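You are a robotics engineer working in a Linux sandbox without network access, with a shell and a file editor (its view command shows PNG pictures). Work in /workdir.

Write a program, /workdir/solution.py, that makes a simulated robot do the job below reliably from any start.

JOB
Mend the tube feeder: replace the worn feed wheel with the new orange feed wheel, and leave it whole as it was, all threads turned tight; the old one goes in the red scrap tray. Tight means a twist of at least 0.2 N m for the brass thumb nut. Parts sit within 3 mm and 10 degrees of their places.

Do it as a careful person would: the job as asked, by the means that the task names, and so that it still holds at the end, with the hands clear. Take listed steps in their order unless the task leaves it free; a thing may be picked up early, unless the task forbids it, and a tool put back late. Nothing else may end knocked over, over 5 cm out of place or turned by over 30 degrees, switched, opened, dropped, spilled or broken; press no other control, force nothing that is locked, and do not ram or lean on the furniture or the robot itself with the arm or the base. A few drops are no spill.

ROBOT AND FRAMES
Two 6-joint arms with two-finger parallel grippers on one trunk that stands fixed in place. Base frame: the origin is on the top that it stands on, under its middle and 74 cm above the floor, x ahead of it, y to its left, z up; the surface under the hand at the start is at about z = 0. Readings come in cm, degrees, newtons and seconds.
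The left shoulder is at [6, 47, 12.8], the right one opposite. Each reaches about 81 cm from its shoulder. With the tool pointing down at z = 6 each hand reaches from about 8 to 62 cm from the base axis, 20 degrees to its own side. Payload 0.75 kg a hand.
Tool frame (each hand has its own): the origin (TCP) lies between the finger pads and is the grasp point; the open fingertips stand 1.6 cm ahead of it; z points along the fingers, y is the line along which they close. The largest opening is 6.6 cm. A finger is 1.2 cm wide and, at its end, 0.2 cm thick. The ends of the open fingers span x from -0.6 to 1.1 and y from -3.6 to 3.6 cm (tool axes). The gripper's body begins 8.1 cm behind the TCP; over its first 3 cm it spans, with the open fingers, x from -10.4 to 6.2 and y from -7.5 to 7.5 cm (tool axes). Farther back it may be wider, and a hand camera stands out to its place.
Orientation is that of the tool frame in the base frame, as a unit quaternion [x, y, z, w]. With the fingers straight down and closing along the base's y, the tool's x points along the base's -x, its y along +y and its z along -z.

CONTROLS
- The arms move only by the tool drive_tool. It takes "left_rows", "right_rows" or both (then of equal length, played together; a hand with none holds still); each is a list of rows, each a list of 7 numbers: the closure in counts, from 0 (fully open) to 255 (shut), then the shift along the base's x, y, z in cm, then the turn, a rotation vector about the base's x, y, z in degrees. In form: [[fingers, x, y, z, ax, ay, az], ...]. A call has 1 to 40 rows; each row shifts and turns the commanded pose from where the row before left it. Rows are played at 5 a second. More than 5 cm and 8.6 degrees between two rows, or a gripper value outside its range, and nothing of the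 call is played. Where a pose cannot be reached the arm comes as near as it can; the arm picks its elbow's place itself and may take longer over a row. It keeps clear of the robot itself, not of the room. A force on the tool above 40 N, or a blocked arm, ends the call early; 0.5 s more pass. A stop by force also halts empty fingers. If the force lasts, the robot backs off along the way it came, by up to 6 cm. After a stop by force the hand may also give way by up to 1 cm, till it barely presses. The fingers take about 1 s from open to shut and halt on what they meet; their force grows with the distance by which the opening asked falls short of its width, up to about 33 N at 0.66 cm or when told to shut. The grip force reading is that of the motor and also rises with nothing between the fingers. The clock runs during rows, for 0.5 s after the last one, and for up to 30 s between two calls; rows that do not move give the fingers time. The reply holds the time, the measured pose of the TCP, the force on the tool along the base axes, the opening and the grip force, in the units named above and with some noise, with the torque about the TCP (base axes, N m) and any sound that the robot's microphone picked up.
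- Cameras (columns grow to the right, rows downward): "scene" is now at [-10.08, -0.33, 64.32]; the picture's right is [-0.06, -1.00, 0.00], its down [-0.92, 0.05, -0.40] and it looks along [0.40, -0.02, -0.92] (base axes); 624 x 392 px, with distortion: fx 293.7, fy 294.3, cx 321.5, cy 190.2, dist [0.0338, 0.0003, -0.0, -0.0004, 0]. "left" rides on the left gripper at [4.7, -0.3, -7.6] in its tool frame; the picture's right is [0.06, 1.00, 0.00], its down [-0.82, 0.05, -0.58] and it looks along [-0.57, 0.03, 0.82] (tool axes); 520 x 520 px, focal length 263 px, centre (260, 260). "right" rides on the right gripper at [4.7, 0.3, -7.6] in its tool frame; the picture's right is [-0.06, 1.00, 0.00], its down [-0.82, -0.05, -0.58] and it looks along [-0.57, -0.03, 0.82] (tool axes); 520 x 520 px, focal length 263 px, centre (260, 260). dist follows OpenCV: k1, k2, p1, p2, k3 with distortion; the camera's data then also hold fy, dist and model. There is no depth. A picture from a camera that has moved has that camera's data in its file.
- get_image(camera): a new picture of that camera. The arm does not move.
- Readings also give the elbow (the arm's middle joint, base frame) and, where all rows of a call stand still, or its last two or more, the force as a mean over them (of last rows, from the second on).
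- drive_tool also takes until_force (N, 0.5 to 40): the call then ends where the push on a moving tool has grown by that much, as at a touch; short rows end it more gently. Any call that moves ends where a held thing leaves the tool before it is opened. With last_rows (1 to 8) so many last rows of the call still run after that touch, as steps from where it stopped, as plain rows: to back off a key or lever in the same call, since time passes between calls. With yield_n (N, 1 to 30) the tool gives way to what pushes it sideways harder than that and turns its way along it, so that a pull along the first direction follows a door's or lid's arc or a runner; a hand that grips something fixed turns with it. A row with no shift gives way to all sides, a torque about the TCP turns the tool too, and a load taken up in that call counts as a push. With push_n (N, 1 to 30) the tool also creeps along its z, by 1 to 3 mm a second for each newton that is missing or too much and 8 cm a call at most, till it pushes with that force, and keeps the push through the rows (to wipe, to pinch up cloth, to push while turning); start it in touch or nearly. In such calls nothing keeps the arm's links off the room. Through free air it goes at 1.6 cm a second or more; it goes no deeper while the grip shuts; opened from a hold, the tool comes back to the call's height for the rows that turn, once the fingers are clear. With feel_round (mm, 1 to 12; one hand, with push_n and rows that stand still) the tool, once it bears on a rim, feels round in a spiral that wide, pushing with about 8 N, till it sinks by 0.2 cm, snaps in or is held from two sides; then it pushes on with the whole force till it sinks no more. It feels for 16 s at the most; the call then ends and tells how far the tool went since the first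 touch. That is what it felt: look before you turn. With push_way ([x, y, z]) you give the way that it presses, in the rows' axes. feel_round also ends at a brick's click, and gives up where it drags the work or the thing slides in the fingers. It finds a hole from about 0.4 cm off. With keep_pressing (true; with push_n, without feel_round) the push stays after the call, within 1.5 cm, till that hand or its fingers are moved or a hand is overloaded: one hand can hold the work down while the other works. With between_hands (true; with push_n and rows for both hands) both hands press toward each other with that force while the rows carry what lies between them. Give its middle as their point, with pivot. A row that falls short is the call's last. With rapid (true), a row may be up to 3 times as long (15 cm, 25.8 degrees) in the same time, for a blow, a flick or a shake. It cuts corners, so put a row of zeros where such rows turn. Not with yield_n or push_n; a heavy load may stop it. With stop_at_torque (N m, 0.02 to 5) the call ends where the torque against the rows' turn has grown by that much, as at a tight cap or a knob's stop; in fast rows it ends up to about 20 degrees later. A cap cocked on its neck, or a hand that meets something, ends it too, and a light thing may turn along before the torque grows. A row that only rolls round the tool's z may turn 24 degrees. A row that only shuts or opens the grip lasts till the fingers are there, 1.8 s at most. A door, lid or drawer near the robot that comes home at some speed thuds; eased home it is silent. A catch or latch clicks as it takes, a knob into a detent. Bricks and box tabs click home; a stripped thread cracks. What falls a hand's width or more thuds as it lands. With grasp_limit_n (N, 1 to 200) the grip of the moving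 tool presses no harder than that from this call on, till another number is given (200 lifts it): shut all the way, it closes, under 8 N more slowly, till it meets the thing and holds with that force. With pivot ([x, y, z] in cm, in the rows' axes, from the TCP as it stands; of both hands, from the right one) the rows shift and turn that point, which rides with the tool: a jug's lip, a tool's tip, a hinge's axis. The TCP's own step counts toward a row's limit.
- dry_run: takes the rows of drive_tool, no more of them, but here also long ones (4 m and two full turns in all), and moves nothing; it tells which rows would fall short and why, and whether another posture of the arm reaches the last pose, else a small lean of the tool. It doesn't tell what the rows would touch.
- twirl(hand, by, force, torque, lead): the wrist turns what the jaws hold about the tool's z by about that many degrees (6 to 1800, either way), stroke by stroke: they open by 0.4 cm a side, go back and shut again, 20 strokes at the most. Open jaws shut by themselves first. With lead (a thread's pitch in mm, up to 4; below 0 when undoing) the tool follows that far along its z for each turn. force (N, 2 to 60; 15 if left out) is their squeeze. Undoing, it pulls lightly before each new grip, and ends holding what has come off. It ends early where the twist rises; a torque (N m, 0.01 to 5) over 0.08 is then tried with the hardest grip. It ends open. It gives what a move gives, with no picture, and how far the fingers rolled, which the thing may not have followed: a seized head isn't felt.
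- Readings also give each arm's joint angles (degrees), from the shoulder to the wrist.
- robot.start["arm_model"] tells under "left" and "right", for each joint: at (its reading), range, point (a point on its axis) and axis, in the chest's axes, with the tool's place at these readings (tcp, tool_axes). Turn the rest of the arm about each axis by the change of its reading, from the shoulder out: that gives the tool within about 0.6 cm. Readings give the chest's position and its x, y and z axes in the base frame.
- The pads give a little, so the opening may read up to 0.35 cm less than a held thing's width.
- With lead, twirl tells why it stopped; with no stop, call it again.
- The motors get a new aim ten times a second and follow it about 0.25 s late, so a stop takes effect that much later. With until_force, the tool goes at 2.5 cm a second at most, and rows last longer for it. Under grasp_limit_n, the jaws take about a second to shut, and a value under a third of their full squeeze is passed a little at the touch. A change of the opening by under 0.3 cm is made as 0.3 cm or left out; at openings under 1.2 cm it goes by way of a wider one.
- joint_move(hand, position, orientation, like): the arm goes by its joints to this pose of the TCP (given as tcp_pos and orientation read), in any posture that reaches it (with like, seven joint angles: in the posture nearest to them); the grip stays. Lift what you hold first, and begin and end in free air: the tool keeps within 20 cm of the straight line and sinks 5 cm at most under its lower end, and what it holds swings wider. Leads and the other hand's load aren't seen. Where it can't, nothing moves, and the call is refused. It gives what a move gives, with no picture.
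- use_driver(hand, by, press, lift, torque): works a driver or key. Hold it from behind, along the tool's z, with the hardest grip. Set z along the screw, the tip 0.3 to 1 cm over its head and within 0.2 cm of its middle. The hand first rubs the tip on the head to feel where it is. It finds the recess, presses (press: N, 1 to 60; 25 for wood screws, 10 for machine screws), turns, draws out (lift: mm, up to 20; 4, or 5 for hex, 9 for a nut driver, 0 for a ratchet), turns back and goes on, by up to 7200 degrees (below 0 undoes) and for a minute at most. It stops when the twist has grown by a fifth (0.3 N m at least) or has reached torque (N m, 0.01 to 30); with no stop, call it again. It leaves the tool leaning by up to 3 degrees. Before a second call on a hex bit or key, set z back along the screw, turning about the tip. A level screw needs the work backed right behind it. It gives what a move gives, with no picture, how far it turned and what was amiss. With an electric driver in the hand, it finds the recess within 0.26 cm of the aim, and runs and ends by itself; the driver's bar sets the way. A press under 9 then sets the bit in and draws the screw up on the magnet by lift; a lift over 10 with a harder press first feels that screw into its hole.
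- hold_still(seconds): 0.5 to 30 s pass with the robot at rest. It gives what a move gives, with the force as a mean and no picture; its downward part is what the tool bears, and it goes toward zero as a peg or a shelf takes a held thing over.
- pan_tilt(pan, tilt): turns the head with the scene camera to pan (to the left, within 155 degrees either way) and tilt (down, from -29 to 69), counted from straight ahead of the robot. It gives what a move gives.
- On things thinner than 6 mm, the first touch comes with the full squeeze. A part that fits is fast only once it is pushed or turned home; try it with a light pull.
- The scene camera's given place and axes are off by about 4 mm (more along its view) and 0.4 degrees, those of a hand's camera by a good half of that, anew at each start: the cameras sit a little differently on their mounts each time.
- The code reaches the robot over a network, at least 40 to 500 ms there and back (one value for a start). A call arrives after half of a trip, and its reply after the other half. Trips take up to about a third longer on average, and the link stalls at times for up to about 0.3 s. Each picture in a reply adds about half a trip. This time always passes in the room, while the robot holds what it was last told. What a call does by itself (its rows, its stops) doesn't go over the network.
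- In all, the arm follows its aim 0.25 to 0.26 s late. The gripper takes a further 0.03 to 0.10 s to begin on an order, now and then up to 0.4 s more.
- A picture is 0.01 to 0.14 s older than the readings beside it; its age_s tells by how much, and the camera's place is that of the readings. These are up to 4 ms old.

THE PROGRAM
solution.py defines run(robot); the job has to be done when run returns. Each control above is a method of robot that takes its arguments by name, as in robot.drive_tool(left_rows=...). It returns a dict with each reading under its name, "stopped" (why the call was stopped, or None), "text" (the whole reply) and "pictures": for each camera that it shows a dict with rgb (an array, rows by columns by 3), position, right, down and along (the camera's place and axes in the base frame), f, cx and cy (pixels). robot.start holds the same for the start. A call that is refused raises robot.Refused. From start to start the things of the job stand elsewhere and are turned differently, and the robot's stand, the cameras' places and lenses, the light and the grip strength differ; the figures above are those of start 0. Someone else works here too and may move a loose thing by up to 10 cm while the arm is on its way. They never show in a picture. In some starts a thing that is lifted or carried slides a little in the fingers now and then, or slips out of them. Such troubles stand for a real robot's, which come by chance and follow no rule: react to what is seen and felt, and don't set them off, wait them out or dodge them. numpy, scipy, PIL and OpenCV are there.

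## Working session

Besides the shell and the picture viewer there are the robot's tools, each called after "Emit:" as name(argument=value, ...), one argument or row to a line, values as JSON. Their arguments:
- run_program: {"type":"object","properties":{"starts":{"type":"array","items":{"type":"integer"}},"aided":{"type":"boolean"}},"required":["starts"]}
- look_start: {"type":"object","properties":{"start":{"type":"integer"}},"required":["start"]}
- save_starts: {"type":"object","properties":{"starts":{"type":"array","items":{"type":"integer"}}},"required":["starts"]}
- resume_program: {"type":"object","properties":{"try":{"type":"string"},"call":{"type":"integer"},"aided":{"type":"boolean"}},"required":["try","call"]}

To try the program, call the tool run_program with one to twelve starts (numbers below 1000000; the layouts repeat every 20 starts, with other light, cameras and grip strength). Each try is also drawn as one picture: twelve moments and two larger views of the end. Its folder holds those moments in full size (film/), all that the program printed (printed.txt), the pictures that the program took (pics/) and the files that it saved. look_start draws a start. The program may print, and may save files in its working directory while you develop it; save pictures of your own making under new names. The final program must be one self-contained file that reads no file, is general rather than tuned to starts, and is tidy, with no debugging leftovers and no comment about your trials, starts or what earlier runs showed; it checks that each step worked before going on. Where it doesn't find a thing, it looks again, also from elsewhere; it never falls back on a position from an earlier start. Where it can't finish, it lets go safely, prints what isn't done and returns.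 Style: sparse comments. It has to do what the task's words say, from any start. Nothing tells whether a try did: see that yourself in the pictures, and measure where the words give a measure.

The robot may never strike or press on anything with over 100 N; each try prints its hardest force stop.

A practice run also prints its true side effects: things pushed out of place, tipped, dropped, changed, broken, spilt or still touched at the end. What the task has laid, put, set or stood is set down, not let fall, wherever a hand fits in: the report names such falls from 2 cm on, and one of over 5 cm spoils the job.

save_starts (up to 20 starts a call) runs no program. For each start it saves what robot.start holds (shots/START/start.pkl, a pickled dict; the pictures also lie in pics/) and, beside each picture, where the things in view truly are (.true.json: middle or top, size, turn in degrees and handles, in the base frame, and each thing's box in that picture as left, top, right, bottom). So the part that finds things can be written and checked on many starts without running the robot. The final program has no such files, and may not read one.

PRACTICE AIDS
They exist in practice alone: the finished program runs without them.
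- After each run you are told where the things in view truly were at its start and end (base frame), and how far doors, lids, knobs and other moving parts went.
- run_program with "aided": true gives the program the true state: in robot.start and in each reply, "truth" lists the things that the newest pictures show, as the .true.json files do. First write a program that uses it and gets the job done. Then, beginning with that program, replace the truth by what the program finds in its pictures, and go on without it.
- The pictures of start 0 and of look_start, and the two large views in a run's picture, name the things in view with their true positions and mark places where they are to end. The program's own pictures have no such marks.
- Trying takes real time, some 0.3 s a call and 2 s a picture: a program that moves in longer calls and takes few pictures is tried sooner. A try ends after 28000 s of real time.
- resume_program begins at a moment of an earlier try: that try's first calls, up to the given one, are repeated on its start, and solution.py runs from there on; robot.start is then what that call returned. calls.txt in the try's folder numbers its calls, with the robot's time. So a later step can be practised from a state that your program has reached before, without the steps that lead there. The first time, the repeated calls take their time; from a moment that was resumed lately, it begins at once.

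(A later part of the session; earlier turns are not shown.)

```bash
cd /workdir && cat src/50_room.py src/60_bench.py src/65_plan.py
```

```text
# ---------------------------------------------------------------- room to move

class Block:
    """A prism with rounded corners that stands on the table; it may lean toward its x (cm a cm)."""

    def __init__(self, T, half, radius, top, lean=0.0):
        T, self.top = level(T, 0), top
        a = np.radians(np.arange(0, 360, 30))
        n = np.c_[np.cos(a), np.sin(a)]
        planes = np.vstack([np.c_[n, -lean * n[:, 0], -np.abs(n) @ half[:2] - radius], (0, 0, 1, -top)])
        self.planes = planes / norm(planes[:, :3], axis=1, keepdims=True) @ inv(T)
        foot = np.c_[np.sign(n + 1e-6) * half[:2] + radius * n, 0 * a]
        self.hull = apply(T, np.vstack([foot, foot + (lean * top, 0, top)]))


def clearance(points, blocks):
    """The least distance from each set of points to the blocks."""
    each = [(points @ block.planes[:, :3].T + block.planes[:, 3]).max(-1).min(-1) for block in blocks]
    return np.min(each, 0)


@lru_cache
def hand_points(width):
    """Points over the gripper, in the tool's axes."""
    points = []
    for h in (-1.6, -0.6, 0.5, 1.7, 3, 4.5, 6, 7.5):
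        near, far, thick = (np.interp(h, (-1.6, 4.5), ends) for ends in ((-0.1, -2.8), (0.9, 2.6), (0.25, 2.8)))
        points += [(x, side * (width / 2 + y), -h) for side in (1, -1) for y in (0, thick)
                   for x in np.linspace(near, far, 2 if h < 0 else 4)]
    for xs, ys, hs in (((-3, 2.5), (-7.5, 7.5), (8, 10.3)), ((4, 6.2), (-1.2, 1.2), (7.5, 9.5)),
                       ((-10.6, -4), (-2.2, 2.2), (9.5, 14)), ((-4, 4), (-4, 4), (15, 23))):
        xs, ys = (np.linspace(a, b, int((b - a) / 2.6) + 2) for a, b in (xs, ys))
        points += [(x, y, -h) for x in xs for y in ys for h in hs]
    return np.array(points)


def robot_blocks(arms):
    blocks = [Block(pose(), (0, 0), radius, top) for radius, top in ((5.1, 4), (4.7, 6.5), (3.2, 10.3))]
    blocks.append(Block(pose(2.5 * X), (0, 0), 1.7, 55, -0.24))
    for arm in arms:
        T = pose(arm.chain.shoulder)
        blocks += [Block(T, (0, 0), 11, 2.5), Block(T, (0, 0), 8.5, 18), Block(pose(-14 * X) @ T, (8, 6), 0, 7)]
    return blocks


def feeder_blocks(T, good):
    sizes = [(0, 0, (4.5, 11.8), 0, 1.3), (0, 0, (4.15, 9.66), 0, DECK), (7.5, -4.5, (3.5, 2.1), 0, 4.5),
             (0, good, (0, 0), 2.2, 7.6), (0, good, (0, 0), 1.0, 9.2)]
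    for s in (1, -1):
        sizes += [(3.5 * s, 0, (0.6, 0.45), 0, 7.0), (0, POST * s, (0, 0), 0.8, 11.2), (0, SHAFT * s, (0, 0), 0.5, 10.4)]
    return [Block(T @ pose((x, y, 0)), *size) for x, y, *size in sizes]


class Part:
    """where: feeder, table, tray, hand or lost; place: its pose when it lies; held: its pose in the tool's axes."""

    def __init__(self, name, shape, home=None, where="feeder"):
        self.name, self.shape, self.home, self.where = name, shape, home, where
        self.place = self.held = None
        self.handled = False

    def block(self):
        return Block(self.place, self.shape.half, self.shape.radius, self.place[2, 3] + self.shape.half[2])


def whole_feeder(good):
    """The parts in the order in which they come off."""
    return [Part("left thumb nut", NUT, (0, POST, 11.3)), Part("right thumb nut", NUT, (0, -POST, 11.3)),
            Part("bridge", BRIDGE, (0, 0, 9.8)), Part("spacer", SPACER, (0, -good, 8.4)), Part("worn wheel", WORN, (0, -good, 6.6))]


# ---------------------------------------------------------------- what is where

class Bench:
    """Keeps the places of the feeder, its parts and the things round it."""

    MIDDLE = np.array([0, 0, 6.0])

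    def __init__(self, robot):
        self.robot = robot
        self.arms = [Arm(robot, side) for side in ("left", "right")]
        self.feeder = self.good = self.leaflet = self.view = None
        self.head = pose()
        self.tray = Part("scrap tray", TRAY, where="lost")
        self.parts = []

    def home(self, part):
        return self.feeder @ pose(part.home)

    def blocks(self, *without):
        blocks = robot_blocks(self.arms) + feeder_blocks(self.feeder, self.good)
        if self.leaflet is not None:
            blocks.append(Block(self.leaflet @ pose(9.5 * X), (9.7, 22), 0, 26.7, 0.506))
        return blocks + [p.block() for p in self.parts + [self.tray] if p not in without and p.where not in ("hand", "lost")]

    def feeder_model(self, eye):
        return feeder_edges(eye, self.good, [p for p in self.parts if p.where == "feeder"])

    def scene(self):
        pic = Picture(self.robot.get_image(camera="scene")["pictures"]["scene"])
        return View(pic, pic.given @ self.head)

    def find_feeder(self):
        view = self.scene()
        starts = [spun(level(T, 0), flip) for _, T in view.scan(FEEDER, grid((5, 45), (-25, 25), 0.7, 2.5)) for flip in (0, 180)]
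        fits = [view.fit(lambda eye: feeder_edges(eye, good, whole_feeder(good)), T, (1.5, 1.5, 0.6, 0.5, 0.5, 5), about=self.MIDDLE)
                for T in starts for good in (-SHAFT, SHAFT)]
        if not fits or best_of(fits).share < 0.6:
            return False
        seen = best_of(fits).pose
        self.feeder = level(seen, 0)
        view.cam = self.feeder @ inv(seen) @ view.cam
        self.head = inv(view.pic.given) @ view.cam
        near = np.sign(apply(inv(self.feeder), view.cam[:3, 3])[0])
        rim = np.array([(near * 2.2 * np.cos(a), 2.2 * np.sin(a), z) for a in np.linspace(-0.6, 0.6, 5) for z in (6.2, 6.7, 7.2)])
        orange = [view.sample(view.tones[0] + view.tones[2], apply(self.feeder, rim + y * Y))[0].mean() for y in (-SHAFT, SHAFT)]
        self.good = (-SHAFT, SHAFT)[int(np.argmax(orange))]
        say("feeder", round(best_of(fits).share, 2), self.feeder[:3, 3], round(yaw_of(self.feeder), 1), np.array(orange), self.good)
        self.parts = whole_feeder(self.good)
        for part in self.parts:
            part.place = self.home(part)
        self.parts.append(Part("new wheel", WHEEL, self.parts[-1].home, "lost"))
        return True

    def take_stock(self):
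        """Find the loose things in the scene picture."""
        view = self.view = self.scene()
        for block in robot_blocks(self.arms) + feeder_blocks(self.feeder, self.good):
            view.hide(block.hull)
        for part in self.parts:
            if part.where in ("feeder", "pin"):
                view.hide(apply(part.place, part.shape.hull))
        fit = None if self.leaflet is None else view.fit(leaflet_edges, self.leaflet, (0.5, 0.5, 0.2, 0.5, 0.5, 1))
        if fit is None or fit.share < 0.5:
            found = view.leaflet()
            self.leaflet = self.leaflet if found is None else found
            say("leaflet", fit and round(fit.share, 2), found is not None and (found[:3, 3], round(yaw_of(found))))
        if self.leaflet is not None:
            view.hide(apply(self.leaflet, SHEET))
        missing = [p for p in [self.tray] + self.parts if p.where in ("table", "lost")]
        for radius in (1.5, 13, 100):
            for part in list(missing):
                found = view.find(part.shape, part.place, radius)
                if found is not None:
                    say("stock", part.name, radius, found[:3, 3], round(yaw_of(found)))
                    part.place, part.where = level(found, part.shape.half[2]), "table"
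                    view.hide(apply(part.place, part.shape.hull))
                    missing.remove(part)
        for part in missing:
            say("stock", part.name, "MISSING")
            part.where = "lost"

    def look(self, arm, wide=False):
        """A picture from the hand: finds the held part in the fingers, and the hand's own pose from the feeder."""
        pic = arm.picture()
        if arm.part:
            self.find_held(arm, pic)
            mask_out(pic, inv(arm.mount) @ arm.part.held, arm.part.shape.hull, 3)
        guess = inv(arm.tool @ arm.mount) @ self.feeder
        fit = fit_edges(pic, guess, self.feeder_model, about=self.MIDDLE)
        if wide:
            fit = best_of([fit] + [fit_edges(pic, T, self.feeder_model, about=self.MIDDLE)
                                   for T in search_edges(pic, guess, self.feeder_model, keep=3)])
        seen = self.feeder @ inv(arm.mount @ fit.pose)
        gap = gap_between(arm.tool, seen)
        sure = fit.share > 0.6 and fit.count > 40 and (wide or norm(gap[:3]) < 1 and norm(gap[3:]) < 3)
        say("look", arm.side, sure, round(fit.share, 2), int(fit.count), gap, "at", seen[:3, 3] - self.feeder[:3, 3], round(arm.yaw), TRUTH())
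        if sure:
            R = self.feeder[:3, :3]
            lever = np.cross(R.T, seen[:3, 3] - apply(self.feeder, self.MIDDLE)).T
            G = np.block([[R, np.radians(lever)], [0 * R, R]])
            arm.learn(seen, 2 * G @ fit.doubt @ G.T + np.diag(np.square([0.035, 0.035, 0.035, 0.18, 0.18, 0.13])))
        return View(pic, arm.tool @ arm.mount), sure

    def track(self, arm):
        for wide in (False, True):
            view, sure = self.look(arm, wide)
            if sure:
                return view
        raise Trouble(f"the {arm.side} camera doesn't show the feeder clearly")

    def find_held(self, arm, pic):
        part = arm.part
        if not arm.grips(part):
            raise Lost(f"the {part.name} isn't between the fingers")

        def fit_from(held):
            return fit_edges(pic, inv(arm.mount) @ held, part.shape.edges, (6, 4, 2.5, 1.5, 1, 0.7), (0.4, 0.4, 0.4, 4, 4, 8))

        fit = fit_from(part.held)
        if fit.share < 0.5:
            slides = [pose((x, 0, z)) @ pose(part.held[:3, 3], turn(tip * Y) @ part.held[:3, :3])
                      for x, z, tip in ((0.6, 0, 0), (-0.6, 0, 0), (0, 0.6, 0), (0, -0.6, 0), (0, 0, 12), (0, 0, -12))]
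            fit = best_of([fit] + [fit_from(held) for held in slides])
        held = arm.mount @ fit.pose
        say("held", part.name, round(fit.share, 2), int(fit.count), held[:3, 3], "change", gap_between(part.held, held), arm.width)
        if fit.share > 0.3:
            part.held = held

    def spot(self, arm, part):
        """Find a part, or the tray, with the hand's camera."""
        if part.where in ("feeder", "pin"):
            fit = self.track(arm).fit(part.shape.edges, part.place, (0.2, 0.2, 0.3, 1, 1, 3))
            say("spot", part.name, round(fit.share, 2), int(fit.count), gap_between(self.home(part), fit.pose))
            if part.where == "pin" and fit.share > 0.35:
                part.place = level(fit.pose)
            return
        view = self.look(arm)[0]
        for block in feeder_blocks(self.feeder, self.good):
            view.hide(block.hull)
        for other in self.parts:
            if other is not part and other.where in ("table", "feeder", "pin"):
                view.hide(apply(other.place, other.shape.hull))
        for radius in (1.5, 12):
            found = view.find(part.shape, part.place, radius)
            if found is not None:
                say("spot", part.name, found[:3, 3], gap_between(part.place, found))
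                part.place = found
                return
        raise Trouble(f"the {part.name} isn't where it was seen")


# ---------------------------------------------------------------- choosing grasps, spots and ways

def entry(part):
    """How far over its home the part meets its pin."""
    return part.shape.pin + part.shape.half[2] - part.home[2]


def headroom(part, where):
    return {"table": 4.5, "tray": 6.0}.get(where) or entry(part) + 1.0


def opening(part):
    return round(part.shape.width + 1.5, 1)


@lru_cache
def grasps(shape):
    """Ways to hold an upright part, as its pose in the tool's axes; those under one key come to the same thing."""
    ahead, leans = (0, (0,)) if shape is NUT else (0.25, (0, -10, 10, 20))
    ways = {}
    for lean in leans:
        for yaw in (90, 270) if shape is BRIDGE else range(0, 360, 10):
            held = pose((ahead, 0, shape.hold + 0.01 * abs(lean)), (turn(yaw * Z) @ turn(-lean * Y) @ DOWN).T)
            ways.setdefault((lean, yaw % {WHEEL: 60, BRIDGE: 360}.get(shape, 1)), []).append(held)
    return ways


class Planner(Bench):
    RELAY = 25

    def effort(self, arm, part, tool, where, blocks):
        """How awkward it is to hold the part with the tool there; infinite where it can't be done."""
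        stretch = arm.stretch(raised(tool, headroom(part, where)))
        twist = abs(arm.heading(tool) - arm.bearing(tool[:3, 3]))
        if stretch > arm.REACH or twist > 150:
            return np.inf
        points = apply(tool, hand_points(opening(part)))
        room = clearance(points, [block for block in blocks if block.top > points[:, 2].min() - 0.15])
        if room < 0.3:
            return np.inf
        if part.shape is NUT and where != "table":
            twist += 2 * abs(wrap(yaw_of(tool) - yaw_of(self.feeder), 180))
        return 3 * max(2 - room, 0) ** 2 + (max(stretch - 52, 0) / 4) ** 2 + (twist / 100) ** 2 + tilt_of(tool) / 8

    def placings(self, arm, part, held, place, where, blocks):
        """The turns in which the part may be put in that place, as (effort, its pose), the best first."""
        step = part.shape.period if where == "feeder" or part.shape is BRIDGE else 0
        options = []
        for yaw in range(0, 360, step or 15):
            T = spun(place, yaw)
            end_for_end = 4 if part.shape is BRIDGE and where == "feeder" and yaw else 0
            options.append((self.effort(arm, part, T @ inv(held), where, blocks) + end_for_end, T))
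        return sorted((option for option in options if option[0] < np.inf), key=lambda option: option[0])

    def destination(self, part, where):
        if where == "tray":
            return level(self.tray.place, 0.4 + part.shape.half[2]), where, self.blocks(part, self.tray)
        return self.home(part), where, self.blocks(part)

    def onward(self, part, where):
        """For each arm and kind of grasp, the effort of putting the part where it belongs."""
        efforts = {(arm, key): 0 for arm in self.arms for key in grasps(part.shape)}
        if where != "table":
            goal = self.destination(part, where)
            for arm, key in efforts:
                placings = self.placings(arm, part, grasps(part.shape)[key][0], *goal)
                efforts[arm, key] = min(placings[0][0], self.RELAY) if placings else self.RELAY
        return efforts

    def picks(self, part, place, where, onward, blocks):
        options = [(self.effort(arm, part, place @ inv(held), where, blocks) + more, arm, held)
                   for (arm, key), more in onward.items() for held in grasps(part.shape)[key]]
        return sorted((option for option in options if option[0] < np.inf), key=lambda option: option[0])

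    def reaches(self, arm, tool):
        return arm.can(*(arm.within(raised(T, max(17 - T[2, 3], 0))) for T in (arm.tool, tool)), tool)

    def choose_grasp(self, part, where):
        options = self.picks(part, part.place, part.where, self.onward(part, where), self.blocks(part))
        for effort, arm, held in options[:40]:
            if self.reaches(arm, part.place @ inv(held)):
                say("grasp", part.name, arm.side, round(effort, 1), "yaw", round(arm.heading(part.place @ inv(held))), "lean", round(tilt_of(held)))
                return arm, held
        raise Trouble(f"no hand gets at the {part.name}")

    def choose_placing(self, arm, part, where):
        for _, T in self.placings(arm, part, part.held, *self.destination(part, where))[:6]:
            if self.reaches(arm, raised(T, headroom(part, where)) @ inv(part.held)):
                return T
        return None

    def bare_spots(self, part, blocks):
        """Poses on the open table, as (how cramped it is, pose)."""
        shape, spots = part.shape, []
        places = grid((2, 46), (-40, 40.1), 2.0, shape.half[2])
        for yaw in range(0, 180, 15) if shape is BRIDGE else (0,):
            rim, near, far = (places[:, None] + outline(shape.half, shape.radius + r, -shape.half[2], 1.5) @ turn(yaw * Z).T
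                              for r in (0, 1.5, 6))
            room = clearance(rim, blocks)
            cramped = 0.6 * np.maximum(5.5 - room, 0) + 0.3 * np.maximum(10 - clearance(rim, robot_blocks(self.arms)), 0)
            bare = np.minimum(self.view.mean("table", rim, least=0.9), self.view.mean("table", near, least=0.6))
            good = (room > 2) & (bare > 0.85) & (self.view.mean("table", far, 1.0) > 0.75)
            spots += [(c, pose(p, turn(yaw * Z))) for c, p in zip(cramped[good], places[good])]
        return spots

    def choose_spot(self, arm, part, then):
        """Where to lay the held part, so that a hand can take it on to where it is wanted then."""
        blocks = self.blocks(part) + [Block(self.feeder, (1.4, 9.5), 0, 12.3)]
        onward = self.onward(part, then)
        users = {arm, min(onward, key=onward.get)[0]} if then != "table" else {arm}
        onward = {way: effort for way, effort in onward.items() if effort < min(onward.values()) + 3}
        spots = []
        for effort, T in self.bare_spots(part, blocks):
            spans = [norm(T[:2, 3] - user.chain.shoulder[:2]) for user in users]
            effort += apart(T, arm.tool) / 8 + sum((max(span - 50, 28 - span, 0) / 4) ** 2 for span in spans)
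            spots.append((effort, T))
        options = []
        for effort, T in sorted(spots, key=lambda spot: spot[0])[:150]:
            placings = self.placings(arm, part, part.held, T, "table", blocks)
            picks = self.picks(part, T, "table", onward, blocks) if placings and then != "table" else [(0,)]
            if placings and picks:
                options += [(effort + more + picks[0][0], S) for more, S in placings[:2]]
            if sum(option[0] < self.RELAY for option in options) >= 24:
                break
        for effort, T in sorted(options, key=lambda option: option[0]):
            if self.reaches(arm, T @ inv(part.held)):
                say("lay spot", part.name, round(effort, 1), T[:3, 3], "yaw", round(arm.heading(T @ inv(part.held))))
                return T
        raise Trouble(f"there is no room on the table for the {part.name}")

    def travel(self, arm, goal):
        """Go to goal along the lowest way that keeps clear of everything."""
        points, blocks, start = hand_points(round(arm.width, 1)), self.blocks(), arm.tool
        if arm.part:
            points = np.vstack([points, apply(arm.part.held, arm.part.shape.hull)])

        def room(A, B):
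            return clearance(np.vstack([apply(T, points) for T in [A] + arm.between(A, B, 1.5)]), blocks)

        least = [min(room(T, T), 1.5) - 0.15 for T in (start, goal)]
        for hub in (None, (20, 22 * arm.sign), (14, 16 * arm.sign), (26, 32 * arm.sign)):
            for z in max(start[2, 3], goal[2, 3]) + np.array([0, 1, 2, 3, 5, 7, 9, 11, 14, 18]):
                up, over = (arm.within(raised(T, min(z, 30) - T[2, 3])) for T in (start, goal))
                way = [up, *(pose((*hub, up[2, 3]), T[:3, :3]) for T in (up, over) if hub), over]
                if (room(start, up) > least[0] and room(over, goal) > least[1]
                        and all(room(A, B) > 1.5 for A, B in zip(way, way[1:])) and arm.can(*way, goal)):
                    say("travel", arm.side, goal[:3, 3], round(arm.heading(goal)), "via", hub, round(z, 1))
                    return arm.glide(*way, goal)
        raise Trouble(f"the {arm.side} arm finds no clear way")

    def park(self, *arms):
        for arm in arms:
            if norm(gap_between(arm.tool, arm.rest)[:3]) > 3:
                self.travel(arm, arm.rest)
```

```bash
cd /workdir && cat src/70_job.py src/90_run.py dev/rec.py build.sh
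```

```text
# ---------------------------------------------------------------- the job

PITCH, STROKE, NUT_GAP = 0.125, 150, 4.0
NUDGES = [(0, 0), (0, 0), (0.15, 0), (-0.15, 0), (0, 0.15), (0, -0.15)]


class Job(Planner):
    def get_ready(self):
        for arm in self.arms:
            arm.glide(raised(arm.rest, max(arm.tool[2, 3] - arm.rest[2, 3], 1)), arm.rest)
        for pan, tilt in ((0, 63), (0, 52), (25, 60), (-25, 60)):
            self.robot.pan_tilt(pan=pan, tilt=tilt)
            if self.find_feeder():
                break
        else:
            raise Trouble("the feeder isn't to be seen")
        self.take_stock()
        for arm in self.arms:
            self.gauge(arm)
            self.park(arm)

    def gauge(self, arm):
        """Learn from the feeder how the arm's readings are off."""
        sure = 0
        for y, z, yaw in ((5, 19, 0), (4, 17, -50), (7, 21, 20), (2, 18, -90), (5, 23, 0)):
            try:
                if arm.mount is None:
                    arm.picture()
                self.travel(arm, arm.within(upright(self.feeder[:3, 3] + (0, y * arm.sign, z), yaw * arm.sign)))
                sure += self.look(arm, wide=True)[1]
            except Trouble:
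                say("gauge trouble")
                arm.glide(pose(-3 * X) @ spun(arm.rest, yaw + 40))
            if sure == 2:
                return
        raise Trouble(f"the {arm.side} camera doesn't show the feeder clearly")

    def mend(self):
        self.get_ready()
        *upper, worn, new = self.parts
        for part in upper:
            self.bring(part, "table")
        self.bring(worn, "tray")
        for part in [new] + upper[::-1]:
            self.bring(part, "feeder")
        self.park(*self.arms)

    def bring(self, part, where):
        troubled = False
        for _ in range(12):
            if part.where == where:
                return
            say("==== bring", part.name, part.where, "->", where, CLOCK())
            try:
                if troubled:
                    self.back_off()
                self.park(*self.arms)
                self.take_stock()
                arm = next((arm for arm in self.arms if arm.part), None)
                if arm:
                    self.lay(arm, part, where)
                else:
                    self.put(self.fetch(part, where), part, where)
                troubled = False
            except Trouble as trouble:
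                print(f"Trying the {part.name} again: {trouble}")
                say("TROUBLE", trouble, TRUTH())
                troubled = True
        if part.where != where:
            raise Trouble(f"the {part.name} didn't get to its place")

    def back_off(self):
        """Get the hands clear after a step that failed."""
        for arm in self.arms:
            part = arm.part
            if part and not arm.grips(part):
                part.place, part.where, arm.part = level(arm.tool @ part.held), "lost", None
            elif part:
                over = gap_between(self.home(part), arm.tool @ part.held)
                if norm(over[:2]) < 1.5 and over[2] < entry(part):
                    if arm.comes_up():
                        arm.glide(arm.within(raised(arm.tool, entry(part) - over[2] + 0.5)), step=0.5, free=False)
                    else:
                        self.let_go(arm, "pin")
            if not arm.part and arm.grip > 250:
                arm.jaws(min(arm.width + 1.5, 6.6))

    # ------------------------------------------------------------ taking

    def fetch(self, part, where):
        if part.where == "lost":
            self.search(part)
        if where == "tray" and self.tray.where == "lost":
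            self.search(self.tray)
        for _ in range(4):
            arm, held = self.choose_grasp(part, where)
            self.park(*(other for other in self.arms if other is not arm))
            arm.jaws(opening(part))
            height, before = headroom(part, part.where), part.place
            self.travel(arm, raised(part.place, height) @ inv(held))
            self.spot(arm, part)
            if apart(before, part.place) < 1 and abs(wrap(yaw_of(before) - yaw_of(part.place))) < 10:
                break
        else:
            raise Trouble(f"the {part.name} doesn't stay put")
        before = part.place
        for over in (height - 1 if height > 3 else height, 0):
            arm.settle(raised(part.place, over) @ inv(held), 0.15, 0.2)
            self.spot(arm, part)
            if apart(before, part.place) > 1:
                raise Trouble(f"the {part.name} has moved")
        if part.shape is NUT and part.where != "table":
            self.unscrew(arm, part)
        else:
            arm.settle(part.place @ inv(held), 0.08)
            held = inv(arm.tool) @ part.place
            held[1, 3] = 0
            arm.jaws(0)
            if not arm.grips(part):
                raise Trouble(f"the fingers missed the {part.name}")
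        part.held, part.where, part.handled, arm.part = held, "hand", True, part
        arm.glide(raised(part.place, max(height - part.place[2, 3] + before[2, 3], 1.5)) @ inv(held) if part.shape is not NUT
                  else arm.within(raised(arm.tool, height - 0.7)), step=0.6, free=False)
        self.look(arm)
        return arm

    def unscrew(self, arm, part):
        middle, part.where = arm.bearing(part.place[:3, 3]), "pin"
        for _ in range(16):
            arm.send(arm.jaw_rows(NUT_GAP) + arm.roll_rows(NUT_GAP, middle - STROKE - arm.yaw))
            arm.settle(upright(part.place[:3, 3] + NUT.hold * Z, arm.yaw), 0.15, 0.2)
            by = middle + STROKE - arm.yaw
            stopped = arm.send(arm.jaw_rows(0) + arm.roll_rows(0, by, PITCH * by / 360))
            say("undo", arm.tool[:3, 3] - self.home(part)[:3, 3], arm.width, arm.twist)
            if stopped or not arm.grips(part):
                raise Trouble(f"the {part.name} doesn't turn")
            if arm.comes_up():
                return
            part.place = raised(part.place, PITCH * by / 360)
        raise Trouble(f"the {part.name} doesn't come off")

    def search(self, part):
        raise Trouble(f"the {part.name} isn't to be seen")

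    # ------------------------------------------------------------ putting

    def put(self, arm, part, where):
        askew = part.shape is NUT and (norm(part.held[:2, 3]) > 0.25 or tilt_of(part.held) > 5)
        place = None if where == "table" or askew else self.choose_placing(arm, part, where)
        if place is None:
            self.lay(arm, part, where)
        elif where == "tray":
            self.scrap(arm, part, place)
        elif part.shape is NUT:
            self.screw_on(arm, part)
        else:
            self.seat(arm, part, place)

    def let_go(self, arm, where):
        part = arm.part
        arm.relax()
        part.place, part.where, arm.part = level(arm.tool @ part.held), where, None
        arm.jaws(opening(part))
        arm.glide(arm.within(raised(arm.tool, 3)), step=0.8)

    def set_down(self, arm, part, place, where):
        arm.glide(raised(place, 1.2) @ inv(part.held), step=1.0)
        self.look(arm)
        left = arm.lower(place @ inv(part.held), beyond=1.2, step=0.3, force=5)
        if left > 0.8:
            arm.glide(raised(arm.tool, 2.5), step=0.8)
            raise Trouble(f"something is under the {part.name}")
        self.let_go(arm, where)

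    def lay(self, arm, part, then):
        place = self.choose_spot(arm, part, then)
        self.travel(arm, raised(place, headroom(part, "table")) @ inv(part.held))
        ground = apply(level(place, 0), np.vstack([outline(part.shape.half, part.shape.radius + r, 0, 0.7) for r in (0, 1, 2)]))
        bare = self.look(arm)[0].mean("table", ground, 1.0, 0.15)
        say("bare", bare)
        if bare < 0.8:
            raise Trouble("the spot on the table is no longer free")
        self.set_down(arm, part, place, "table")
        self.spot(arm, part)

    def scrap(self, arm, part, place):
        for _ in range(3):
            self.travel(arm, raised(place, headroom(part, "tray")) @ inv(part.held))
            before = self.tray.place
            self.spot(arm, self.tray)
            place = self.choose_placing(arm, part, "tray")
            if place is None:
                break
            if apart(before, self.tray.place) < 1:
                self.set_down(arm, part, place, "tray")
                view = self.look(arm)[0]
                fit = view.fit(part.shape.edges, part.place, (0.5, 0.5, 0.3, 1, 1, 5))
                say("in tray", round(fit.share, 2), fit.pose[:3, 3], view.mean("brown", apply(fit.pose, part.shape.face)))
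                return
        raise Trouble("the tray has moved")

    def hover(self, arm, part, goal):
        """Bring the held part just over its pin; goal gives the tool's pose for a height over its home."""
        arm.settle(goal(entry(part) + 0.8), 0.15, 0.25)
        for _ in range(3):
            self.track(arm)
            if norm(gap_between(arm.tool, goal(entry(part) + 0.3))[:3] * (1, 1, 0.35)) < 0.08:
                return
            arm.settle(goal(entry(part) + 0.3), 0.05, 0.12)

    def seat(self, arm, part, place):
        self.travel(arm, raised(place, headroom(part, "feeder")) @ inv(part.held))
        self.track(arm)
        for nudge in NUDGES:
            def goal(height=0.0, yaw=0.0):
                return pose((*nudge, height)) @ spun(place, yaw) @ inv(part.held)

            self.hover(arm, part, goal)
            left = arm.lower(goal())
            say("seat", part.name, nudge, round(left, 2))
            if part.shape is WHEEL and 0.4 < left < entry(part) - 1:
                for yaw in (8, -8, 16, -16, 24, -24, 32, -32):
                    arm.glide(goal(left - 0.3, yaw), step=0.3, free=False)
                    left = arm.lower(goal(0, yaw))
                    say("wiggle", yaw, round(left, 2))
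                    if left < 0.4:
                        break
            self.track(arm)
            off = gap_between(self.home(part), arm.tool @ part.held)
            say("seated?", off)
            if off[2] < 0.3 and norm(off[:2]) < 0.4:
                self.let_go(arm, "pin")
                return self.check_seat(arm, part)
            arm.glide(goal(entry(part) + 0.8), step=0.5, free=False)
        raise Trouble(f"the {part.name} doesn't go onto its pin")

    def check_seat(self, arm, part):
        home = spun(self.home(part), yaw_of(part.place) - yaw_of(self.feeder))
        fit = self.track(arm).fit(part.shape.edges, home, (0.2, 0.2, 0.4, 1, 1, 3))
        off = gap_between(home, fit.pose)
        say("check", part.name, round(fit.share, 2), int(fit.count), off)
        if fit.share < 0.25 or norm(off[:3]) > 0.3:
            raise Trouble(f"the {part.name} doesn't sit right")
        part.place, part.where = home, "feeder"

    def screw_on(self, arm, part):
        home = self.home(part)
        middle = arm.bearing(home[:3, 3])
        for k, nudge in enumerate(NUDGES):
            def goal(height):
                T = upright(home[:3, 3] + (*nudge, height - NUT.half[2]), middle + (90, 140)[k % 2])
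                return T @ pose(-apply(part.held, -NUT.half))

            if k == 0:
                self.travel(arm, goal(headroom(part, "feeder")))
                self.track(arm)
            self.hover(arm, part, goal)
            left = arm.lower(goal(0.7), beyond=0.9, step=0.2, force=8)
            say("on stud", nudge, round(left, 2), arm.push)
            arm.send(arm.roll_rows(0, middle - STROKE - arm.yaw, -0.1))
            say("turned", arm.tool[:3, 3] - home[:3, 3], arm.push, arm.twist)
            if not arm.comes_up():
                break
            arm.glide(arm.within(raised(arm.tool, 1)), step=0.5)
        else:
            raise Trouble(f"the {part.name} doesn't catch its thread")
        part.place, part.where, arm.part = raised(home, 0.65), "pin", None
        for _ in range(16):
            arm.send(arm.jaw_rows(NUT_GAP) + arm.roll_rows(NUT_GAP, middle + STROKE - arm.yaw))
            arm.settle(upright(part.place[:3, 3] + NUT.hold * Z, arm.yaw), 0.15, 0.2)
            yaw = arm.yaw
            stopped = arm.send(arm.jaw_rows(0) + arm.roll_rows(0, middle - STROKE - yaw, -0.1), stop_at_torque=0.1)
            say("do up", arm.tool[:3, 3] - home[:3, 3], round(yaw - arm.yaw), arm.width, arm.twist)
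            if not arm.grips(part):
                raise Trouble(f"the fingers missed the {part.name}")
            part.place = raised(part.place, max(PITCH * (arm.yaw - yaw) / 360, home[2, 3] - part.place[2, 3]))
            if stopped and self.tighten(arm, part, middle):
                arm.glide(arm.within(raised(arm.tool, 2.5)), step=0.8)
                return self.check_seat(arm, part)
        raise Trouble(f"the {part.name} doesn't get tight")

    def tighten(self, arm, part, middle):
        """Turn in small steps till the twist, beyond the wrist's own friction, is well over 0.2 N m."""
        arm.send(arm.jaw_rows(NUT_GAP) + arm.roll_rows(NUT_GAP, middle + 100 - arm.yaw))
        self.track(arm)
        arm.send(arm.roll_rows(NUT_GAP, -8) + arm.jaw_rows(NUT_GAP) * 3)
        friction = max(arm.twist, 0)
        arm.settle(upright(part.place[:3, 3] + (NUT.hold - 0.1) * Z, arm.yaw))
        arm.jaws(0)
        twists = []
        while len(twists) < 8 and sum(twist > 0.28 for twist in twists) < 2:
            arm.send(arm.roll_rows(0, -4) + arm.jaw_rows(0) * 3)
            twists.append(arm.twist - friction)
        say("tighten", friction, np.array(twists))
        arm.jaws(NUT_GAP)
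        return sum(twist > 0.22 for twist in twists) >= 2

    def give_up(self):
        """Set down what a hand still holds, and get the hands clear."""
        for _ in range(3):
            try:
                self.back_off()
                for arm in self.arms:
                    if arm.part:
                        self.lay(arm, arm.part, "table")
                return self.park(*self.arms)
            except Trouble:
                continue

    def report(self):
        for part in self.parts:
            wanted = "tray" if part.shape is WORN else "feeder"
            if part.where != wanted or not part.handled:
                print(f"Not done: the {part.name} is not {'in the tray' if wanted == 'tray' else 'refitted'}.")


def run(robot):
    robot = REC(robot)
    job = Job(robot)
    try:
        job.mend()
        print("The feeder is mended.")
    except (Trouble, robot.Refused) as trouble:
        print(f"Stopped: {trouble}.")
        if job.parts:
            job.give_up()
        job.report()


import pickle, time, traceback
_R=[None]
class REC:
    def __init__(self, robot):
        self._r=robot; self.start=robot.start; self.Refused=robot.Refused; self.log=[]; self.f=open('log.txt','w'); self.truth=robot.start.get('truth'); _R[0]=self; self.t=0; self.t0=time.time(); self.pics=0
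    def __getattr__(self,name):
        fn=getattr(self._r,name)
        def call(**k):
            o=fn(**k); self.log.append((name,k,{a:b for a,b in o.items() if a!='pictures'},{c:{a:b for a,b in p.items() if a!='rgb'} for c,p in o.get('pictures',{}).items()}))
            self.t=o.get('time_s',self.t)
            if name=='get_image': self.truth=o.get('truth'); self.pics+=1
            if o.get('stopped'): say(name,'STOPPED',o['stopped'])
            if name=='drive_tool':
                x=' | '.join(l for l in o['text'].split('\n') if not l.startswith(('left_','right_','chest','head','time_s','truth'))).split('left joints allow')[0].split('right joints allow')[0]
                if any(w in x for w in ('sound','heard','thud','click','crack','short','reach','slid','slip')): say('TEXT',x[:400])
            return o
        return call
def say(*a):
    r=_R[0]
    with np.printoptions(precision=2,suppress=True,linewidth=250): print(f'[{len(r.log)} p{r.pics-1}]',*a,file=r.f,flush=True)
def TRUTH():
    return ' '.join('%s%s/%s/%s'%({'orange feed wheel':'O','worn feed wheel':'W','bearing bridge':'B','brass thumb nut':'N','black spacer':'S','red scrap tray':'T'}[t['name']],str(t['centre']).replace(' ',''),round(t['yaw']),t['tilt']) for t in _R[0].truth or [] if t['name'] not in ('leaflet','scrap'))
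def CLOCK(): return f'robot {_R[0].t:.0f}s real {time.time()-_R[0].t0:.0f}s'
_run=run
_spot=Bench.look
def _look(self,arm,wide=False):
    out=_spot(self,arm,wide); _R[0].__dict__.setdefault('views',{})[_R[0].pics-1]=dict(side=arm.side,mount=arm.mount,tool=arm.tool,width=arm.width,feeder=self.feeder,held=arm.part and arm.part.name,parts=[(p.name,p.where,p.place,p.held) for p in self.parts+[self.tray]])
    return out
Bench.look=_look
def run(robot):
    try: _run(robot)
    except Exception: say(traceback.format_exc()); print(traceback.format_exc())
    finally:
        say('END',CLOCK()); pickle.dump((_R[0].log,_R[0].__dict__.get('views')),open('log.pkl','wb'))
#!/bin/bash
cd /workdir; cat src/[0-9]*.py "$@" > solution.py; python3 -m py_compile solution.py
```

```bash
cd /workdir && cut -c1-150 runs/010_start18/log.txt | grep -v "pull\|  find\|stock\|lower\|undo\|held\|look " | head -150
```

```text
[4 p0] feeder 0.85 [33.03 10.83  0.  ] 0.5 [-0.14 -0.89] -2.3
[5 p1] leaflet None (array([55.03, 20.79,  0.  ]), -14)
[6 p2] mount left 0.94 [-0.16  0.22  0.48 -0.02  0.03 -0.07]
[7 p2] travel left [33.03 15.83 19.  ] 0 via None 26.4
[10 p3] travel left [33.03 14.83 17.  ] -50 via None 18.8
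[13 p4] travel left [20. 35. 26.] 0 via None 26.0
[15 p5] mount right 0.94 [-0.    0.03 -0.26  0.01 -0.02  0.01]
[16 p5] travel right [30.48  0.85 19.  ] 0 via None 26.5
[19 p6] travel right [30.52  1.83 17.  ] 50 via None 18.8
[22 p7] travel right [ 20. -35.  26.] 0 via None 26.0
[23 p7] ==== bring left thumb nut feeder -> table robot 38s real 47s
[25 p8] grasp left thumb nut left 1.5 yaw 0 lean 0
[27 p8] travel left [32.96 18.83 14.45] 0 via None 25.9
[29 p9] spot left thumb nut 0.79 84 [ 0.04 -0.01 -0.1  -0.12 -0.    0.  ]
[32 p10] spot left thumb nut 0.76 80 [ 0.05  0.   -0.09 -0.1  -0.09  0.  ]
[35 p11] spot left thumb nut 0.73 78 [ 0.05  0.01 -0.06  0.04 -0.06  0.  ]
[83 p12] lay spot left thumb nut 1.5 [32. 30.  1.] yaw -45
[84 p12] travel left [31.98 30.03  6.87] -45 via None 15.2
[86 p13] bare 1.0
[97 p15] spot left thumb nut [32.13 30.18  1.07] [0.1  0.14 0.04 0.   0.   0.  ]
[97 p15] ==== bring right thumb nut feeder -> table robot 160s real 233s
[98 p15] travel left [20. 35. 26.] 0 via None 26.0
[101 p16] grasp right thumb nut left 2.7 yaw 0 lean 0
[103 p16] travel left [33.1   2.83 14.45] 0 via None 26.5
[105 p17] spot right thumb nut 0.78 83 [ 0.05  0.01 -0.06  0.17 -0.06  0.  ]
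[109 p18] spot right thumb nut 0.77 82 [ 0.04  0.   -0.07 -0.   -0.18  0.  ]
[112 p19] spot right thumb nut 0.76 80 [ 0.04  0.   -0.04  0.16  0.09  0.  ]
[175 p20] lay spot right thumb nut 2.0 [20. -2.  1.] yaw -75
[176 p20] travel left [20.04 -2.03  6.71] -75 via None 15.0
[178 p21] bare 1.0
[189 p23] spot right thumb nut [20.04 -2.    1.05] [-0.01  0.06  0.03  0.    0.   -0.  ]
[189 p23] ==== bring bridge feeder -> table robot 305s real 447s
[190 p23] travel left [20. 35. 26.] 0 via None 26.0
[193 p24] grasp bridge left 0.2 yaw -90 lean 0
[195 p24] travel left [33.04 10.58 13.95] -90 via None 26.6
[197 p25] spot bridge 0.79 162 [-0.03 -0.03  0.01 -0.12  0.02  0.23]
[199 p26] spot bridge 0.8 166 [-0.01 -0.04 -0.01 -0.1  -0.08 -0.09]
[201 p27] spot bridge 0.71 144 [-0.01 -0.05 -0.07 -0.4  -0.03  0.08]
[205 p28] lay spot bridge 2.5 [16.  18.   0.5] yaw -105
[206 p28] travel left [15.92 17.74  6.18] -105 via None 14.7
[208 p29] bare 0.993294874827067
[219 p31] spot bridge [15.87 18.25  0.45] [ 0.03 -0.02  0.    0.    0.   -0.09]
[219 p31] ==== bring spacer feeder -> table robot 344s real 507s
[220 p31] travel left [20. 35. 26.] 0 via None 26.0
[223 p32] grasp spacer left 1.7 yaw -70 lean 0
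[225 p32] travel left [33.1 12.9 13.3] -70 via None 26.2
[227 p33] spot spacer 0.65 62 [-0.   -0.03 -0.01 -0.07 -0.03  0.  ]
[231 p34] spot spacer 0.65 63 [ 0.03 -0.04  0.    0.02 -0.05  0.  ]
[233 p35] spot spacer 0.57 54 [ 0.01 -0.01  0.05 -0.16 -0.19 -0.  ]
[238 p36] lay spot spacer 1.5 [44.  16.   0.8] yaw -40
[239 p36] travel left [44.14 15.89  6.48] -40 via None 14.2
[241 p37] bare 1.0
[251 p39] spot spacer [44.13 15.91  0.88] [-0.02  0.04  0.04  0.    0.   -0.  ]
[251 p39] ==== bring worn wheel feeder -> tray robot 383s real 561s
[252 p39] travel left [20. 35. 26.] 0 via None 26.0
[255 p40] grasp worn wheel left 27.8 yaw -90 lean 0
[257 p40] travel left [33.02 12.88 13.4 ] -90 via None 26.7
[259 p41] spot worn wheel 0.81 122 [-0.02 -0.    0.06 -0.42 -0.03 -0.  ]
[264 p42] spot worn wheel 0.81 122 [-0.02 -0.02  0.05 -0.46 -0.05 -0.  ]
[267 p43] spot worn wheel 0.67 101 [-0.03  0.01  0.08 -0.25  0.05 -0.  ]
[277 p44] lay spot worn wheel 4.9 [14.  2.  1.] yaw -75
[278 p44] travel left [14.03  1.88  6.46] -75 via None 14.3
[280 p45] bare 1.0
[291 p47] spot worn wheel [14.17  1.9   1.07] [-0.    0.04  0.07  0.    0.    0.  ]
[291 p47] ==== bring worn wheel table -> tray robot 433s real 628s
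[292 p47] travel left [20. 35. 26.] 0 via None 26.0
[295 p48] grasp worn wheel right 0.1 yaw 105 lean 0
[297 p48] travel right [14.19  2.18  6.5 ] 105 via None 26.6
[299 p49] spot worn wheel [14.23  2.    0.91] [-0.02  0.06 -0.09  0.    0.   -0.  ]
[302 p50] spot worn wheel [14.22  1.98  0.92] [-0.01 -0.02  0.01  0.    0.   -0.  ]
[306 p51] spot worn wheel [14.28  1.99  0.93] [ 0.06  0.01  0.01  0.    0.   -0.  ]
[312 p52] travel right [ 35.16 -15.74   8.36] 45 via None 8.4
[314 p53] spot scrap tray [ 35.3  -16.2    1.55] [ 0.33 -0.27  0.05  0.    0.    0.17]
[327 p55] in tray 0.72 [ 35.36 -16.14   1.46] 1.0
[327 p55] ==== bring new wheel table -> feeder robot 479s real 689s
[328 p55] travel right [ 20. -35.  26.] 0 via None 26.0
[331 p56] grasp new wheel left 4.4 yaw -190 lean 0
[333 p56] travel left [22.76  7.81  6.5 ] -190 via None 26.3
[335 p57] spot new wheel [22.88  7.73  1.07] [ -0.13  -0.03   0.07   0.     0.   -27.73]
[336 p57] grasp new wheel left 3.9 yaw -158 lean 0
[338 p57] travel left [22.65  7.64  6.57] -158 via None 6.6
[340 p58] spot new wheel [22.87  7.79  1.08] [-0.01  0.06  0.01  0.    0.    0.81]
[342 p59] spot new wheel [22.86  7.8   1.05] [-0.01  0.   -0.03  0.    0.    1.12]
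[344 p60] spot new wheel [22.88  7.84  0.99] [ 0.02  0.04 -0.06  0.    0.   25.19]
[350 p61] travel left [33.02 12.87 13.36] -89 via None 14.4
[370 p64] seat new wheel (0, 0) 1.39
[372 p64] wiggle 8 1.37
[374 p64] wiggle -8 1.4
[379 p64] wiggle 16 0.45
[382 p64] wiggle -16 0.37
[383 p65] seated? [-0.    0.01  0.6  -1.48  0.22 38.61]
[402 p67] seat new wheel (0, 0) 0.13
[403 p68] seated? [-0.03 -0.01  0.07 -0.3  -0.05 59.81]
[407 p69] check new wheel 0.79 147 [-0.02 -0.01 -0.01 -0.45 -0.04  0.35]
[407 p69] ==== bring spacer table -> feeder robot 579s real 825s
[408 p69] travel left [20. 35. 26.] 0 via None 26.0
[411 p70] grasp spacer left 1.6 yaw -20 lean 0
[413 p70] travel left [43.88 15.7   6.4 ] -20 via None 26.7
[415 p71] spot spacer [44.08 15.85  0.81] [0.43 0.07 0.01 0.   0.   0.  ]
[419 p72] spot spacer [44.05 15.84  0.82] [-0.03 -0.01  0.02  0.    0.   -0.  ]
[421 p73] spot spacer [44.07 15.85  0.85] [0.02 0.01 0.03 0.   0.   0.  ]
[427 p74] travel left [33.16 12.96 13.37] -50 via None 14.4
[451 p78] seat spacer (0, 0) 0.05
[452 p79] seated? [ 0.07 -0.04  0.04  0.39  0.22 -0.01]
[456 p80] check spacer 0.81 79 [ 0.    0.01  0.05  0.05  0.15 -0.  ]
[456 p80] ==== bring bridge table -> feeder robot 634s real 897s
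[457 p80] travel left [20. 35. 26.] 0 via None 26.0
[460 p81] grasp bridge left 0.3 yaw -105 lean 0
[462 p81] travel left [15.91 18.13  6.25] -105 via None 26.7
[464 p82] spot bridge [15.93 18.32  0.4 ] [-0.04 -0.05 -0.1   0.    0.   -0.25]
[468 p83] spot bridge [15.96 18.3   0.42] [ 0.03 -0.02  0.02  0.    0.    0.02]
[471 p84] spot bridge [15.98 18.32  0.46] [0.02 0.02 0.04 0.   0.   0.06]
[482 p85] travel left [33.03 10.41 13.86] -89 via None 14.9
[500 p88] seat bridge (0, 0) 0.03
[501 p89] seated? [-0.01  0.05  0.12  0.3  -1.34 -0.07]
[505 p90] check bridge 0.78 160 [ 0.    0.02 -0.04  0.03  0.06 -0.2 ]
[505 p90] ==== bring right thumb nut table -> feeder robot 690s real 960s
[506 p90] travel left [20. 35. 26.] 0 via None 26.0
[509 p91] grasp right thumb nut left 2.8 yaw -75 lean 0
[511 p91] travel left [20.37 -1.96  6.75] -75 via None 26.7
[513 p92] spot right thumb nut [20.11 -2.03  1.04] [-0.26 -0.07  0.04  0.    0.    0.  ]
[517 p93] spot right thumb nut [20.1  -2.    1.08] [-0.01  0.03  0.04  0.    0.    0.  ]
[522 p94] spot right thumb nut [20.12 -2.    1.1 ] [ 0.02  0.    0.03  0.    0.   -0.  ]
[527 p95] travel left [33.05  2.81 14.46] 32 via None 15.5
[552 p99] on stud (0, 0) -0.01 11.9
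[553 p99] turned [0.1  0.01 1.84] 5.7 0.10283425533084467
[565 p99] do up [-0.01  0.07  1.66] 298 2.66 0.08243911017321724
[568 p99] do up [-0.02  0.06  1.67] 298 2.68 0.11897062268378088
[573 p99] do up [0.02 0.03 1.49] 298 2.7 0.047877799425994585
[576 p99] do up [ 0.1  -0.    1.47] 299 2.67 0.08988944140394407
[580 p99] do up [-0.    0.05  1.33] 298 2.68 0.06431826457888988
[583 p99] do up [0.02 0.05 1.34] 299 2.68 0.06616915671413644
[585 p99] drive_tool STOPPED stopped in row 10 (left hand): the torque grew by the amount asked; the commanded pose is now the measured one
[585 p99] do up [ 0.06 -0.04  1.13] 151 2.68 -0.23372926600379176
[599 p100] tighten 0.07150461135702796 [0.17 0.21 0.25 0.18 0.26 0.26 0.3  0.24]
[602 p101] check right thumb nut 0.75 81 [ 0.05 -0.01 -0.12  0.03 -0.18  0.  ]
[602 p101] ==== bring left thumb nut table -> feeder robot 844s real 1144s
[603 p101] travel left [20. 35. 26.] 0 via None 26.0
[606 p102] grasp left thumb nut left 1.5 yaw -35 lean 0
[608 p102] travel left [32.17 30.05  6.75] -35 via None 27.1
[610 p103] spot left thumb nut [32.24 30.13  1.01] [0.07 0.07 0.01 0.   0.   0.  ]
[612 p104] spot left thumb nut [32.24 30.12  1.  ] [ 0.01 -0.01 -0.01  0.    0.   -0.  ]
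[614 p105] spot left thumb nut [32.22 30.11  1.  ] [-0.02 -0.01 -0.    0.    0.    0.  ]
[619 p106] travel left [32.93 18.82 14.49] 44 via None 15.5
[633 p109] on stud (0, 0) -0.09 12.3
[634 p109] turned [-0.07  0.01  1.81] 13.4 0.027559130767213818
[644 p109] do up [-0.04  0.02  1.7 ] 298 2.68 0.048856098903849045
[651 p109] do up [ 0.09 -0.02  1.92] 298 2.68 0.09568720208651858
[654 p109] do up [-0.05  0.02  1.58] 298 2.68 0.07823081520750501
[657 p109] do up [-0.01  0.02  1.44] 298 2.7 0.08874047715568367
```

```bash
cd /workdir && grep -n "TROUBLE\|STOPPED\|TEXT" runs/010_start1/log.txt runs/010_start0/log.txt | cut -c1-330 | head -30
```

```text
runs/010_start1/log.txt:261:[301 p47] TROUBLE the tray has moved O[16.0,2.3,1.0]/-108/0 S[22.3,-11.6,0.8]/-45/0 O[33.0,-12.3,6.6]/-90/0 S[33.0,-12.3,8.4]/-90/0 B[12.2,-17.6,0.5]/-90/0 N[20.4,-5.6,1.0]/5/0 N[20.4,-17.8,1.0]/3/0 W[34.9,-30.8,6.7]/-150/1 T[35.0,-37.0,1.5]/-90/0
runs/010_start1/log.txt:471:[478 p85] drive_tool STOPPED stopped in row 2 (right hand): the force on the tool passed its limit at 42 N (the readings are from after the stop); the commanded pose is now the measured one
runs/010_start1/log.txt:472:[478 p85] TROUBLE the right arm was stopped: stopped in row 2 (right hand): the force on the tool passed its limit at 42 N (the readings are from after the stop); the commanded pose is now the measured one O[33.0,-7.7,6.6]/-96/0 S[33.0,-7.7,8.4]/-61/0 O[33.0,-12.3,6.6]/-90/0 S[33.0,-12.3,8.4]/-90/0 B[
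runs/010_start1/log.txt:562:[594 p104] drive_tool STOPPED stopped in row 10 (right hand): the torque grew by the amount asked; the commanded pose is now the measured one
runs/010_start1/log.txt:613:[692 p114] drive_tool STOPPED stopped in row 10 (right hand): the torque grew by the amount asked; the commanded pose is now the measured one
runs/010_start0/log.txt:273:[310 p51] TROUBLE the new wheel isn't where it was seen O[9.6,-1.2,1.0]/-19/0 S[28.0,9.9,0.8]/-45/0 O[18.0,2.7,6.6]/-90/0 S[18.0,2.7,8.4]/-90/0 B[2.1,19.6,0.5]/-150/0 N[20.0,23.8,1.0]/-1/0 N[29.9,-10.5,1.0]/-26/0 W[20.0,-22.0,1.4]/-120/0 T[20.0,-22.0,1.5]/-90/0
runs/010_start0/log.txt:297:[329 p55] TROUBLE the new wheel isn't where it was seen O[9.6,-1.2,1.0]/-19/0 S[28.0,9.9,0.8]/-45/0 O[18.0,2.7,6.6]/-90/0 S[18.0,2.7,8.4]/-90/0 B[2.1,19.6,0.5]/-150/0 N[20.0,23.8,1.0]/-1/0 N[29.9,-10.5,1.0]/-26/0 W[20.0,-22.0,1.4]/-120/0 T[20.0,-22.0,1.5]/-90/0
runs/010_start0/log.txt:500:[517 p97] TROUBLE the left camera doesn't show the feeder clearly O[18.0,7.3,6.6]/-30/0 S[18.0,7.3,8.4]/-90/0 O[18.0,2.7,6.6]/-90/0 S[18.0,2.7,8.4]/-90/0 B[18.0,5.0,9.8]/-90/0 N[20.0,23.8,1.0]/-1/0 N[29.9,-10.5,1.0]/-26/0 W[20.0,-22.0,1.4]/-120/0 T[20.0,-22.0,1.5]/-90/0
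runs/010_start0/log.txt:513:[526 p100] TROUBLE the left camera doesn't show the feeder clearly O[18.0,7.3,6.6]/-30/0 S[18.0,7.3,8.4]/-90/0 O[18.0,2.7,6.6]/-90/0 B[18.0,5.0,9.8]/-90/0 N[20.0,23.8,1.0]/-1/0 N[29.9,-10.5,1.0]/-26/0 W[20.0,-22.0,1.4]/-120/0 T[20.0,-22.0,1.5]/-90/0
runs/010_start0/log.txt:526:[535 p103] TROUBLE the left camera doesn't show the feeder clearly O[18.0,7.3,6.6]/-30/0 S[18.0,7.3,8.4]/-90/0 O[18.0,2.7,6.6]/-90/0 B[18.0,5.0,9.8]/-90/0 N[20.0,23.8,1.0]/-1/0 N[29.9,-10.5,1.0]/-26/0 W[20.0,-22.0,1.4]/-120/0 T[20.0,-22.0,1.5]/-90/0
runs/010_start0/log.txt:539:[544 p106] TROUBLE the left camera doesn't show the feeder clearly O[18.0,7.3,6.6]/-30/0 S[18.0,7.3,8.4]/-90/0 O[18.0,2.7,6.6]/-90/0 B[18.0,5.0,9.8]/-90/0 N[20.0,23.8,1.0]/-1/0 N[29.9,-10.5,1.0]/-26/0 W[20.0,-22.0,1.4]/-120/0 T[20.0,-22.0,1.5]/-90/0
runs/010_start0/log.txt:552:[553 p109] TROUBLE the left camera doesn't show the feeder clearly O[18.0,7.3,6.6]/-30/0 S[18.0,7.3,8.4]/-90/0 O[18.0,2.7,6.6]/-90/0 B[18.0,5.0,9.8]/-90/0 N[20.0,23.8,1.0]/-1/0 N[29.9,-10.5,1.0]/-26/0 W[20.0,-22.0,1.4]/-120/0 T[20.0,-22.0,1.5]/-90/0
runs/010_start0/log.txt:565:[562 p112] TROUBLE the left camera doesn't show the feeder clearly O[18.0,7.3,6.6]/-30/0 S[18.0,7.3,8.4]/-90/0 O[18.0,2.7,6.6]/-90/0 B[18.0,5.0,9.8]/-90/0 N[20.0,23.8,1.0]/-1/0 N[29.9,-10.5,1.0]/-26/0 W[20.0,-22.0,1.4]/-120/0 T[20.0,-22.0,1.5]/-90/0
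runs/010_start0/log.txt:578:[571 p115] TROUBLE the left camera doesn't show the feeder clearly O[18.0,7.3,6.6]/-30/0 S[18.0,7.3,8.4]/-90/0 O[18.0,2.7,6.6]/-90/0 B[18.0,5.0,9.8]/-90/0 N[20.0,23.8,1.0]/-1/0 N[29.9,-10.5,1.0]/-26/0 W[20.0,-22.0,1.4]/-120/0 T[20.0,-22.0,1.5]/-90/0
runs/010_start0/log.txt:591:[580 p118] TROUBLE the left camera doesn't show the feeder clearly O[18.0,7.3,6.6]/-30/0 S[18.0,7.3,8.4]/-90/0 O[18.0,2.7,6.6]/-90/0 B[18.0,5.0,9.8]/-90/0 N[20.0,23.8,1.0]/-1/0 N[29.9,-10.5,1.0]/-26/0 W[20.0,-22.0,1.4]/-120/0 T[20.0,-22.0,1.5]/-90/0
runs/010_start0/log.txt:604:[589 p121] TROUBLE the left camera doesn't show the feeder clearly O[18.0,7.3,6.6]/-30/0 S[18.0,7.3,8.4]/-90/0 O[18.0,2.7,6.6]/-90/0 B[18.0,5.0,9.8]/-90/0 N[20.0,23.8,1.0]/-1/0 N[29.9,-10.5,1.0]/-26/0 W[20.0,-22.0,1.4]/-120/0 T[20.0,-22.0,1.5]/-90/0
runs/010_start0/log.txt:617:[598 p124] TROUBLE the left camera doesn't show the feeder clearly O[18.0,7.3,6.6]/-30/0 S[18.0,7.3,8.4]/-90/0 O[18.0,2.7,6.6]/-90/0 B[18.0,5.0,9.8]/-90/0 N[20.0,23.8,1.0]/-1/0 N[29.9,-10.5,1.0]/-26/0 W[20.0,-22.0,1.4]/-120/0 T[20.0,-22.0,1.5]/-90/0
runs/010_start0/log.txt:630:[607 p127] TROUBLE the left camera doesn't show the feeder clearly O[18.0,7.3,6.6]/-30/0 S[18.0,7.3,8.4]/-90/0 O[18.0,2.7,6.6]/-90/0 B[18.0,5.0,9.8]/-90/0 N[20.0,23.8,1.0]/-1/0 N[29.9,-10.5,1.0]/-26/0 W[20.0,-22.0,1.4]/-120/0 T[20.0,-22.0,1.5]/-90/0
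runs/010_start0/log.txt:643:[616 p130] TROUBLE the left camera doesn't show the feeder clearly O[18.0,7.3,6.6]/-30/0 S[18.0,7.3,8.4]/-90/0 O[18.0,2.7,6.6]/-90/0 B[18.0,5.0,9.8]/-90/0 N[20.0,23.8,1.0]/-1/0 N[29.9,-10.5,1.0]/-26/0 W[20.0,-22.0,1.4]/-120/0 T[20.0,-22.0,1.5]/-90/0
```

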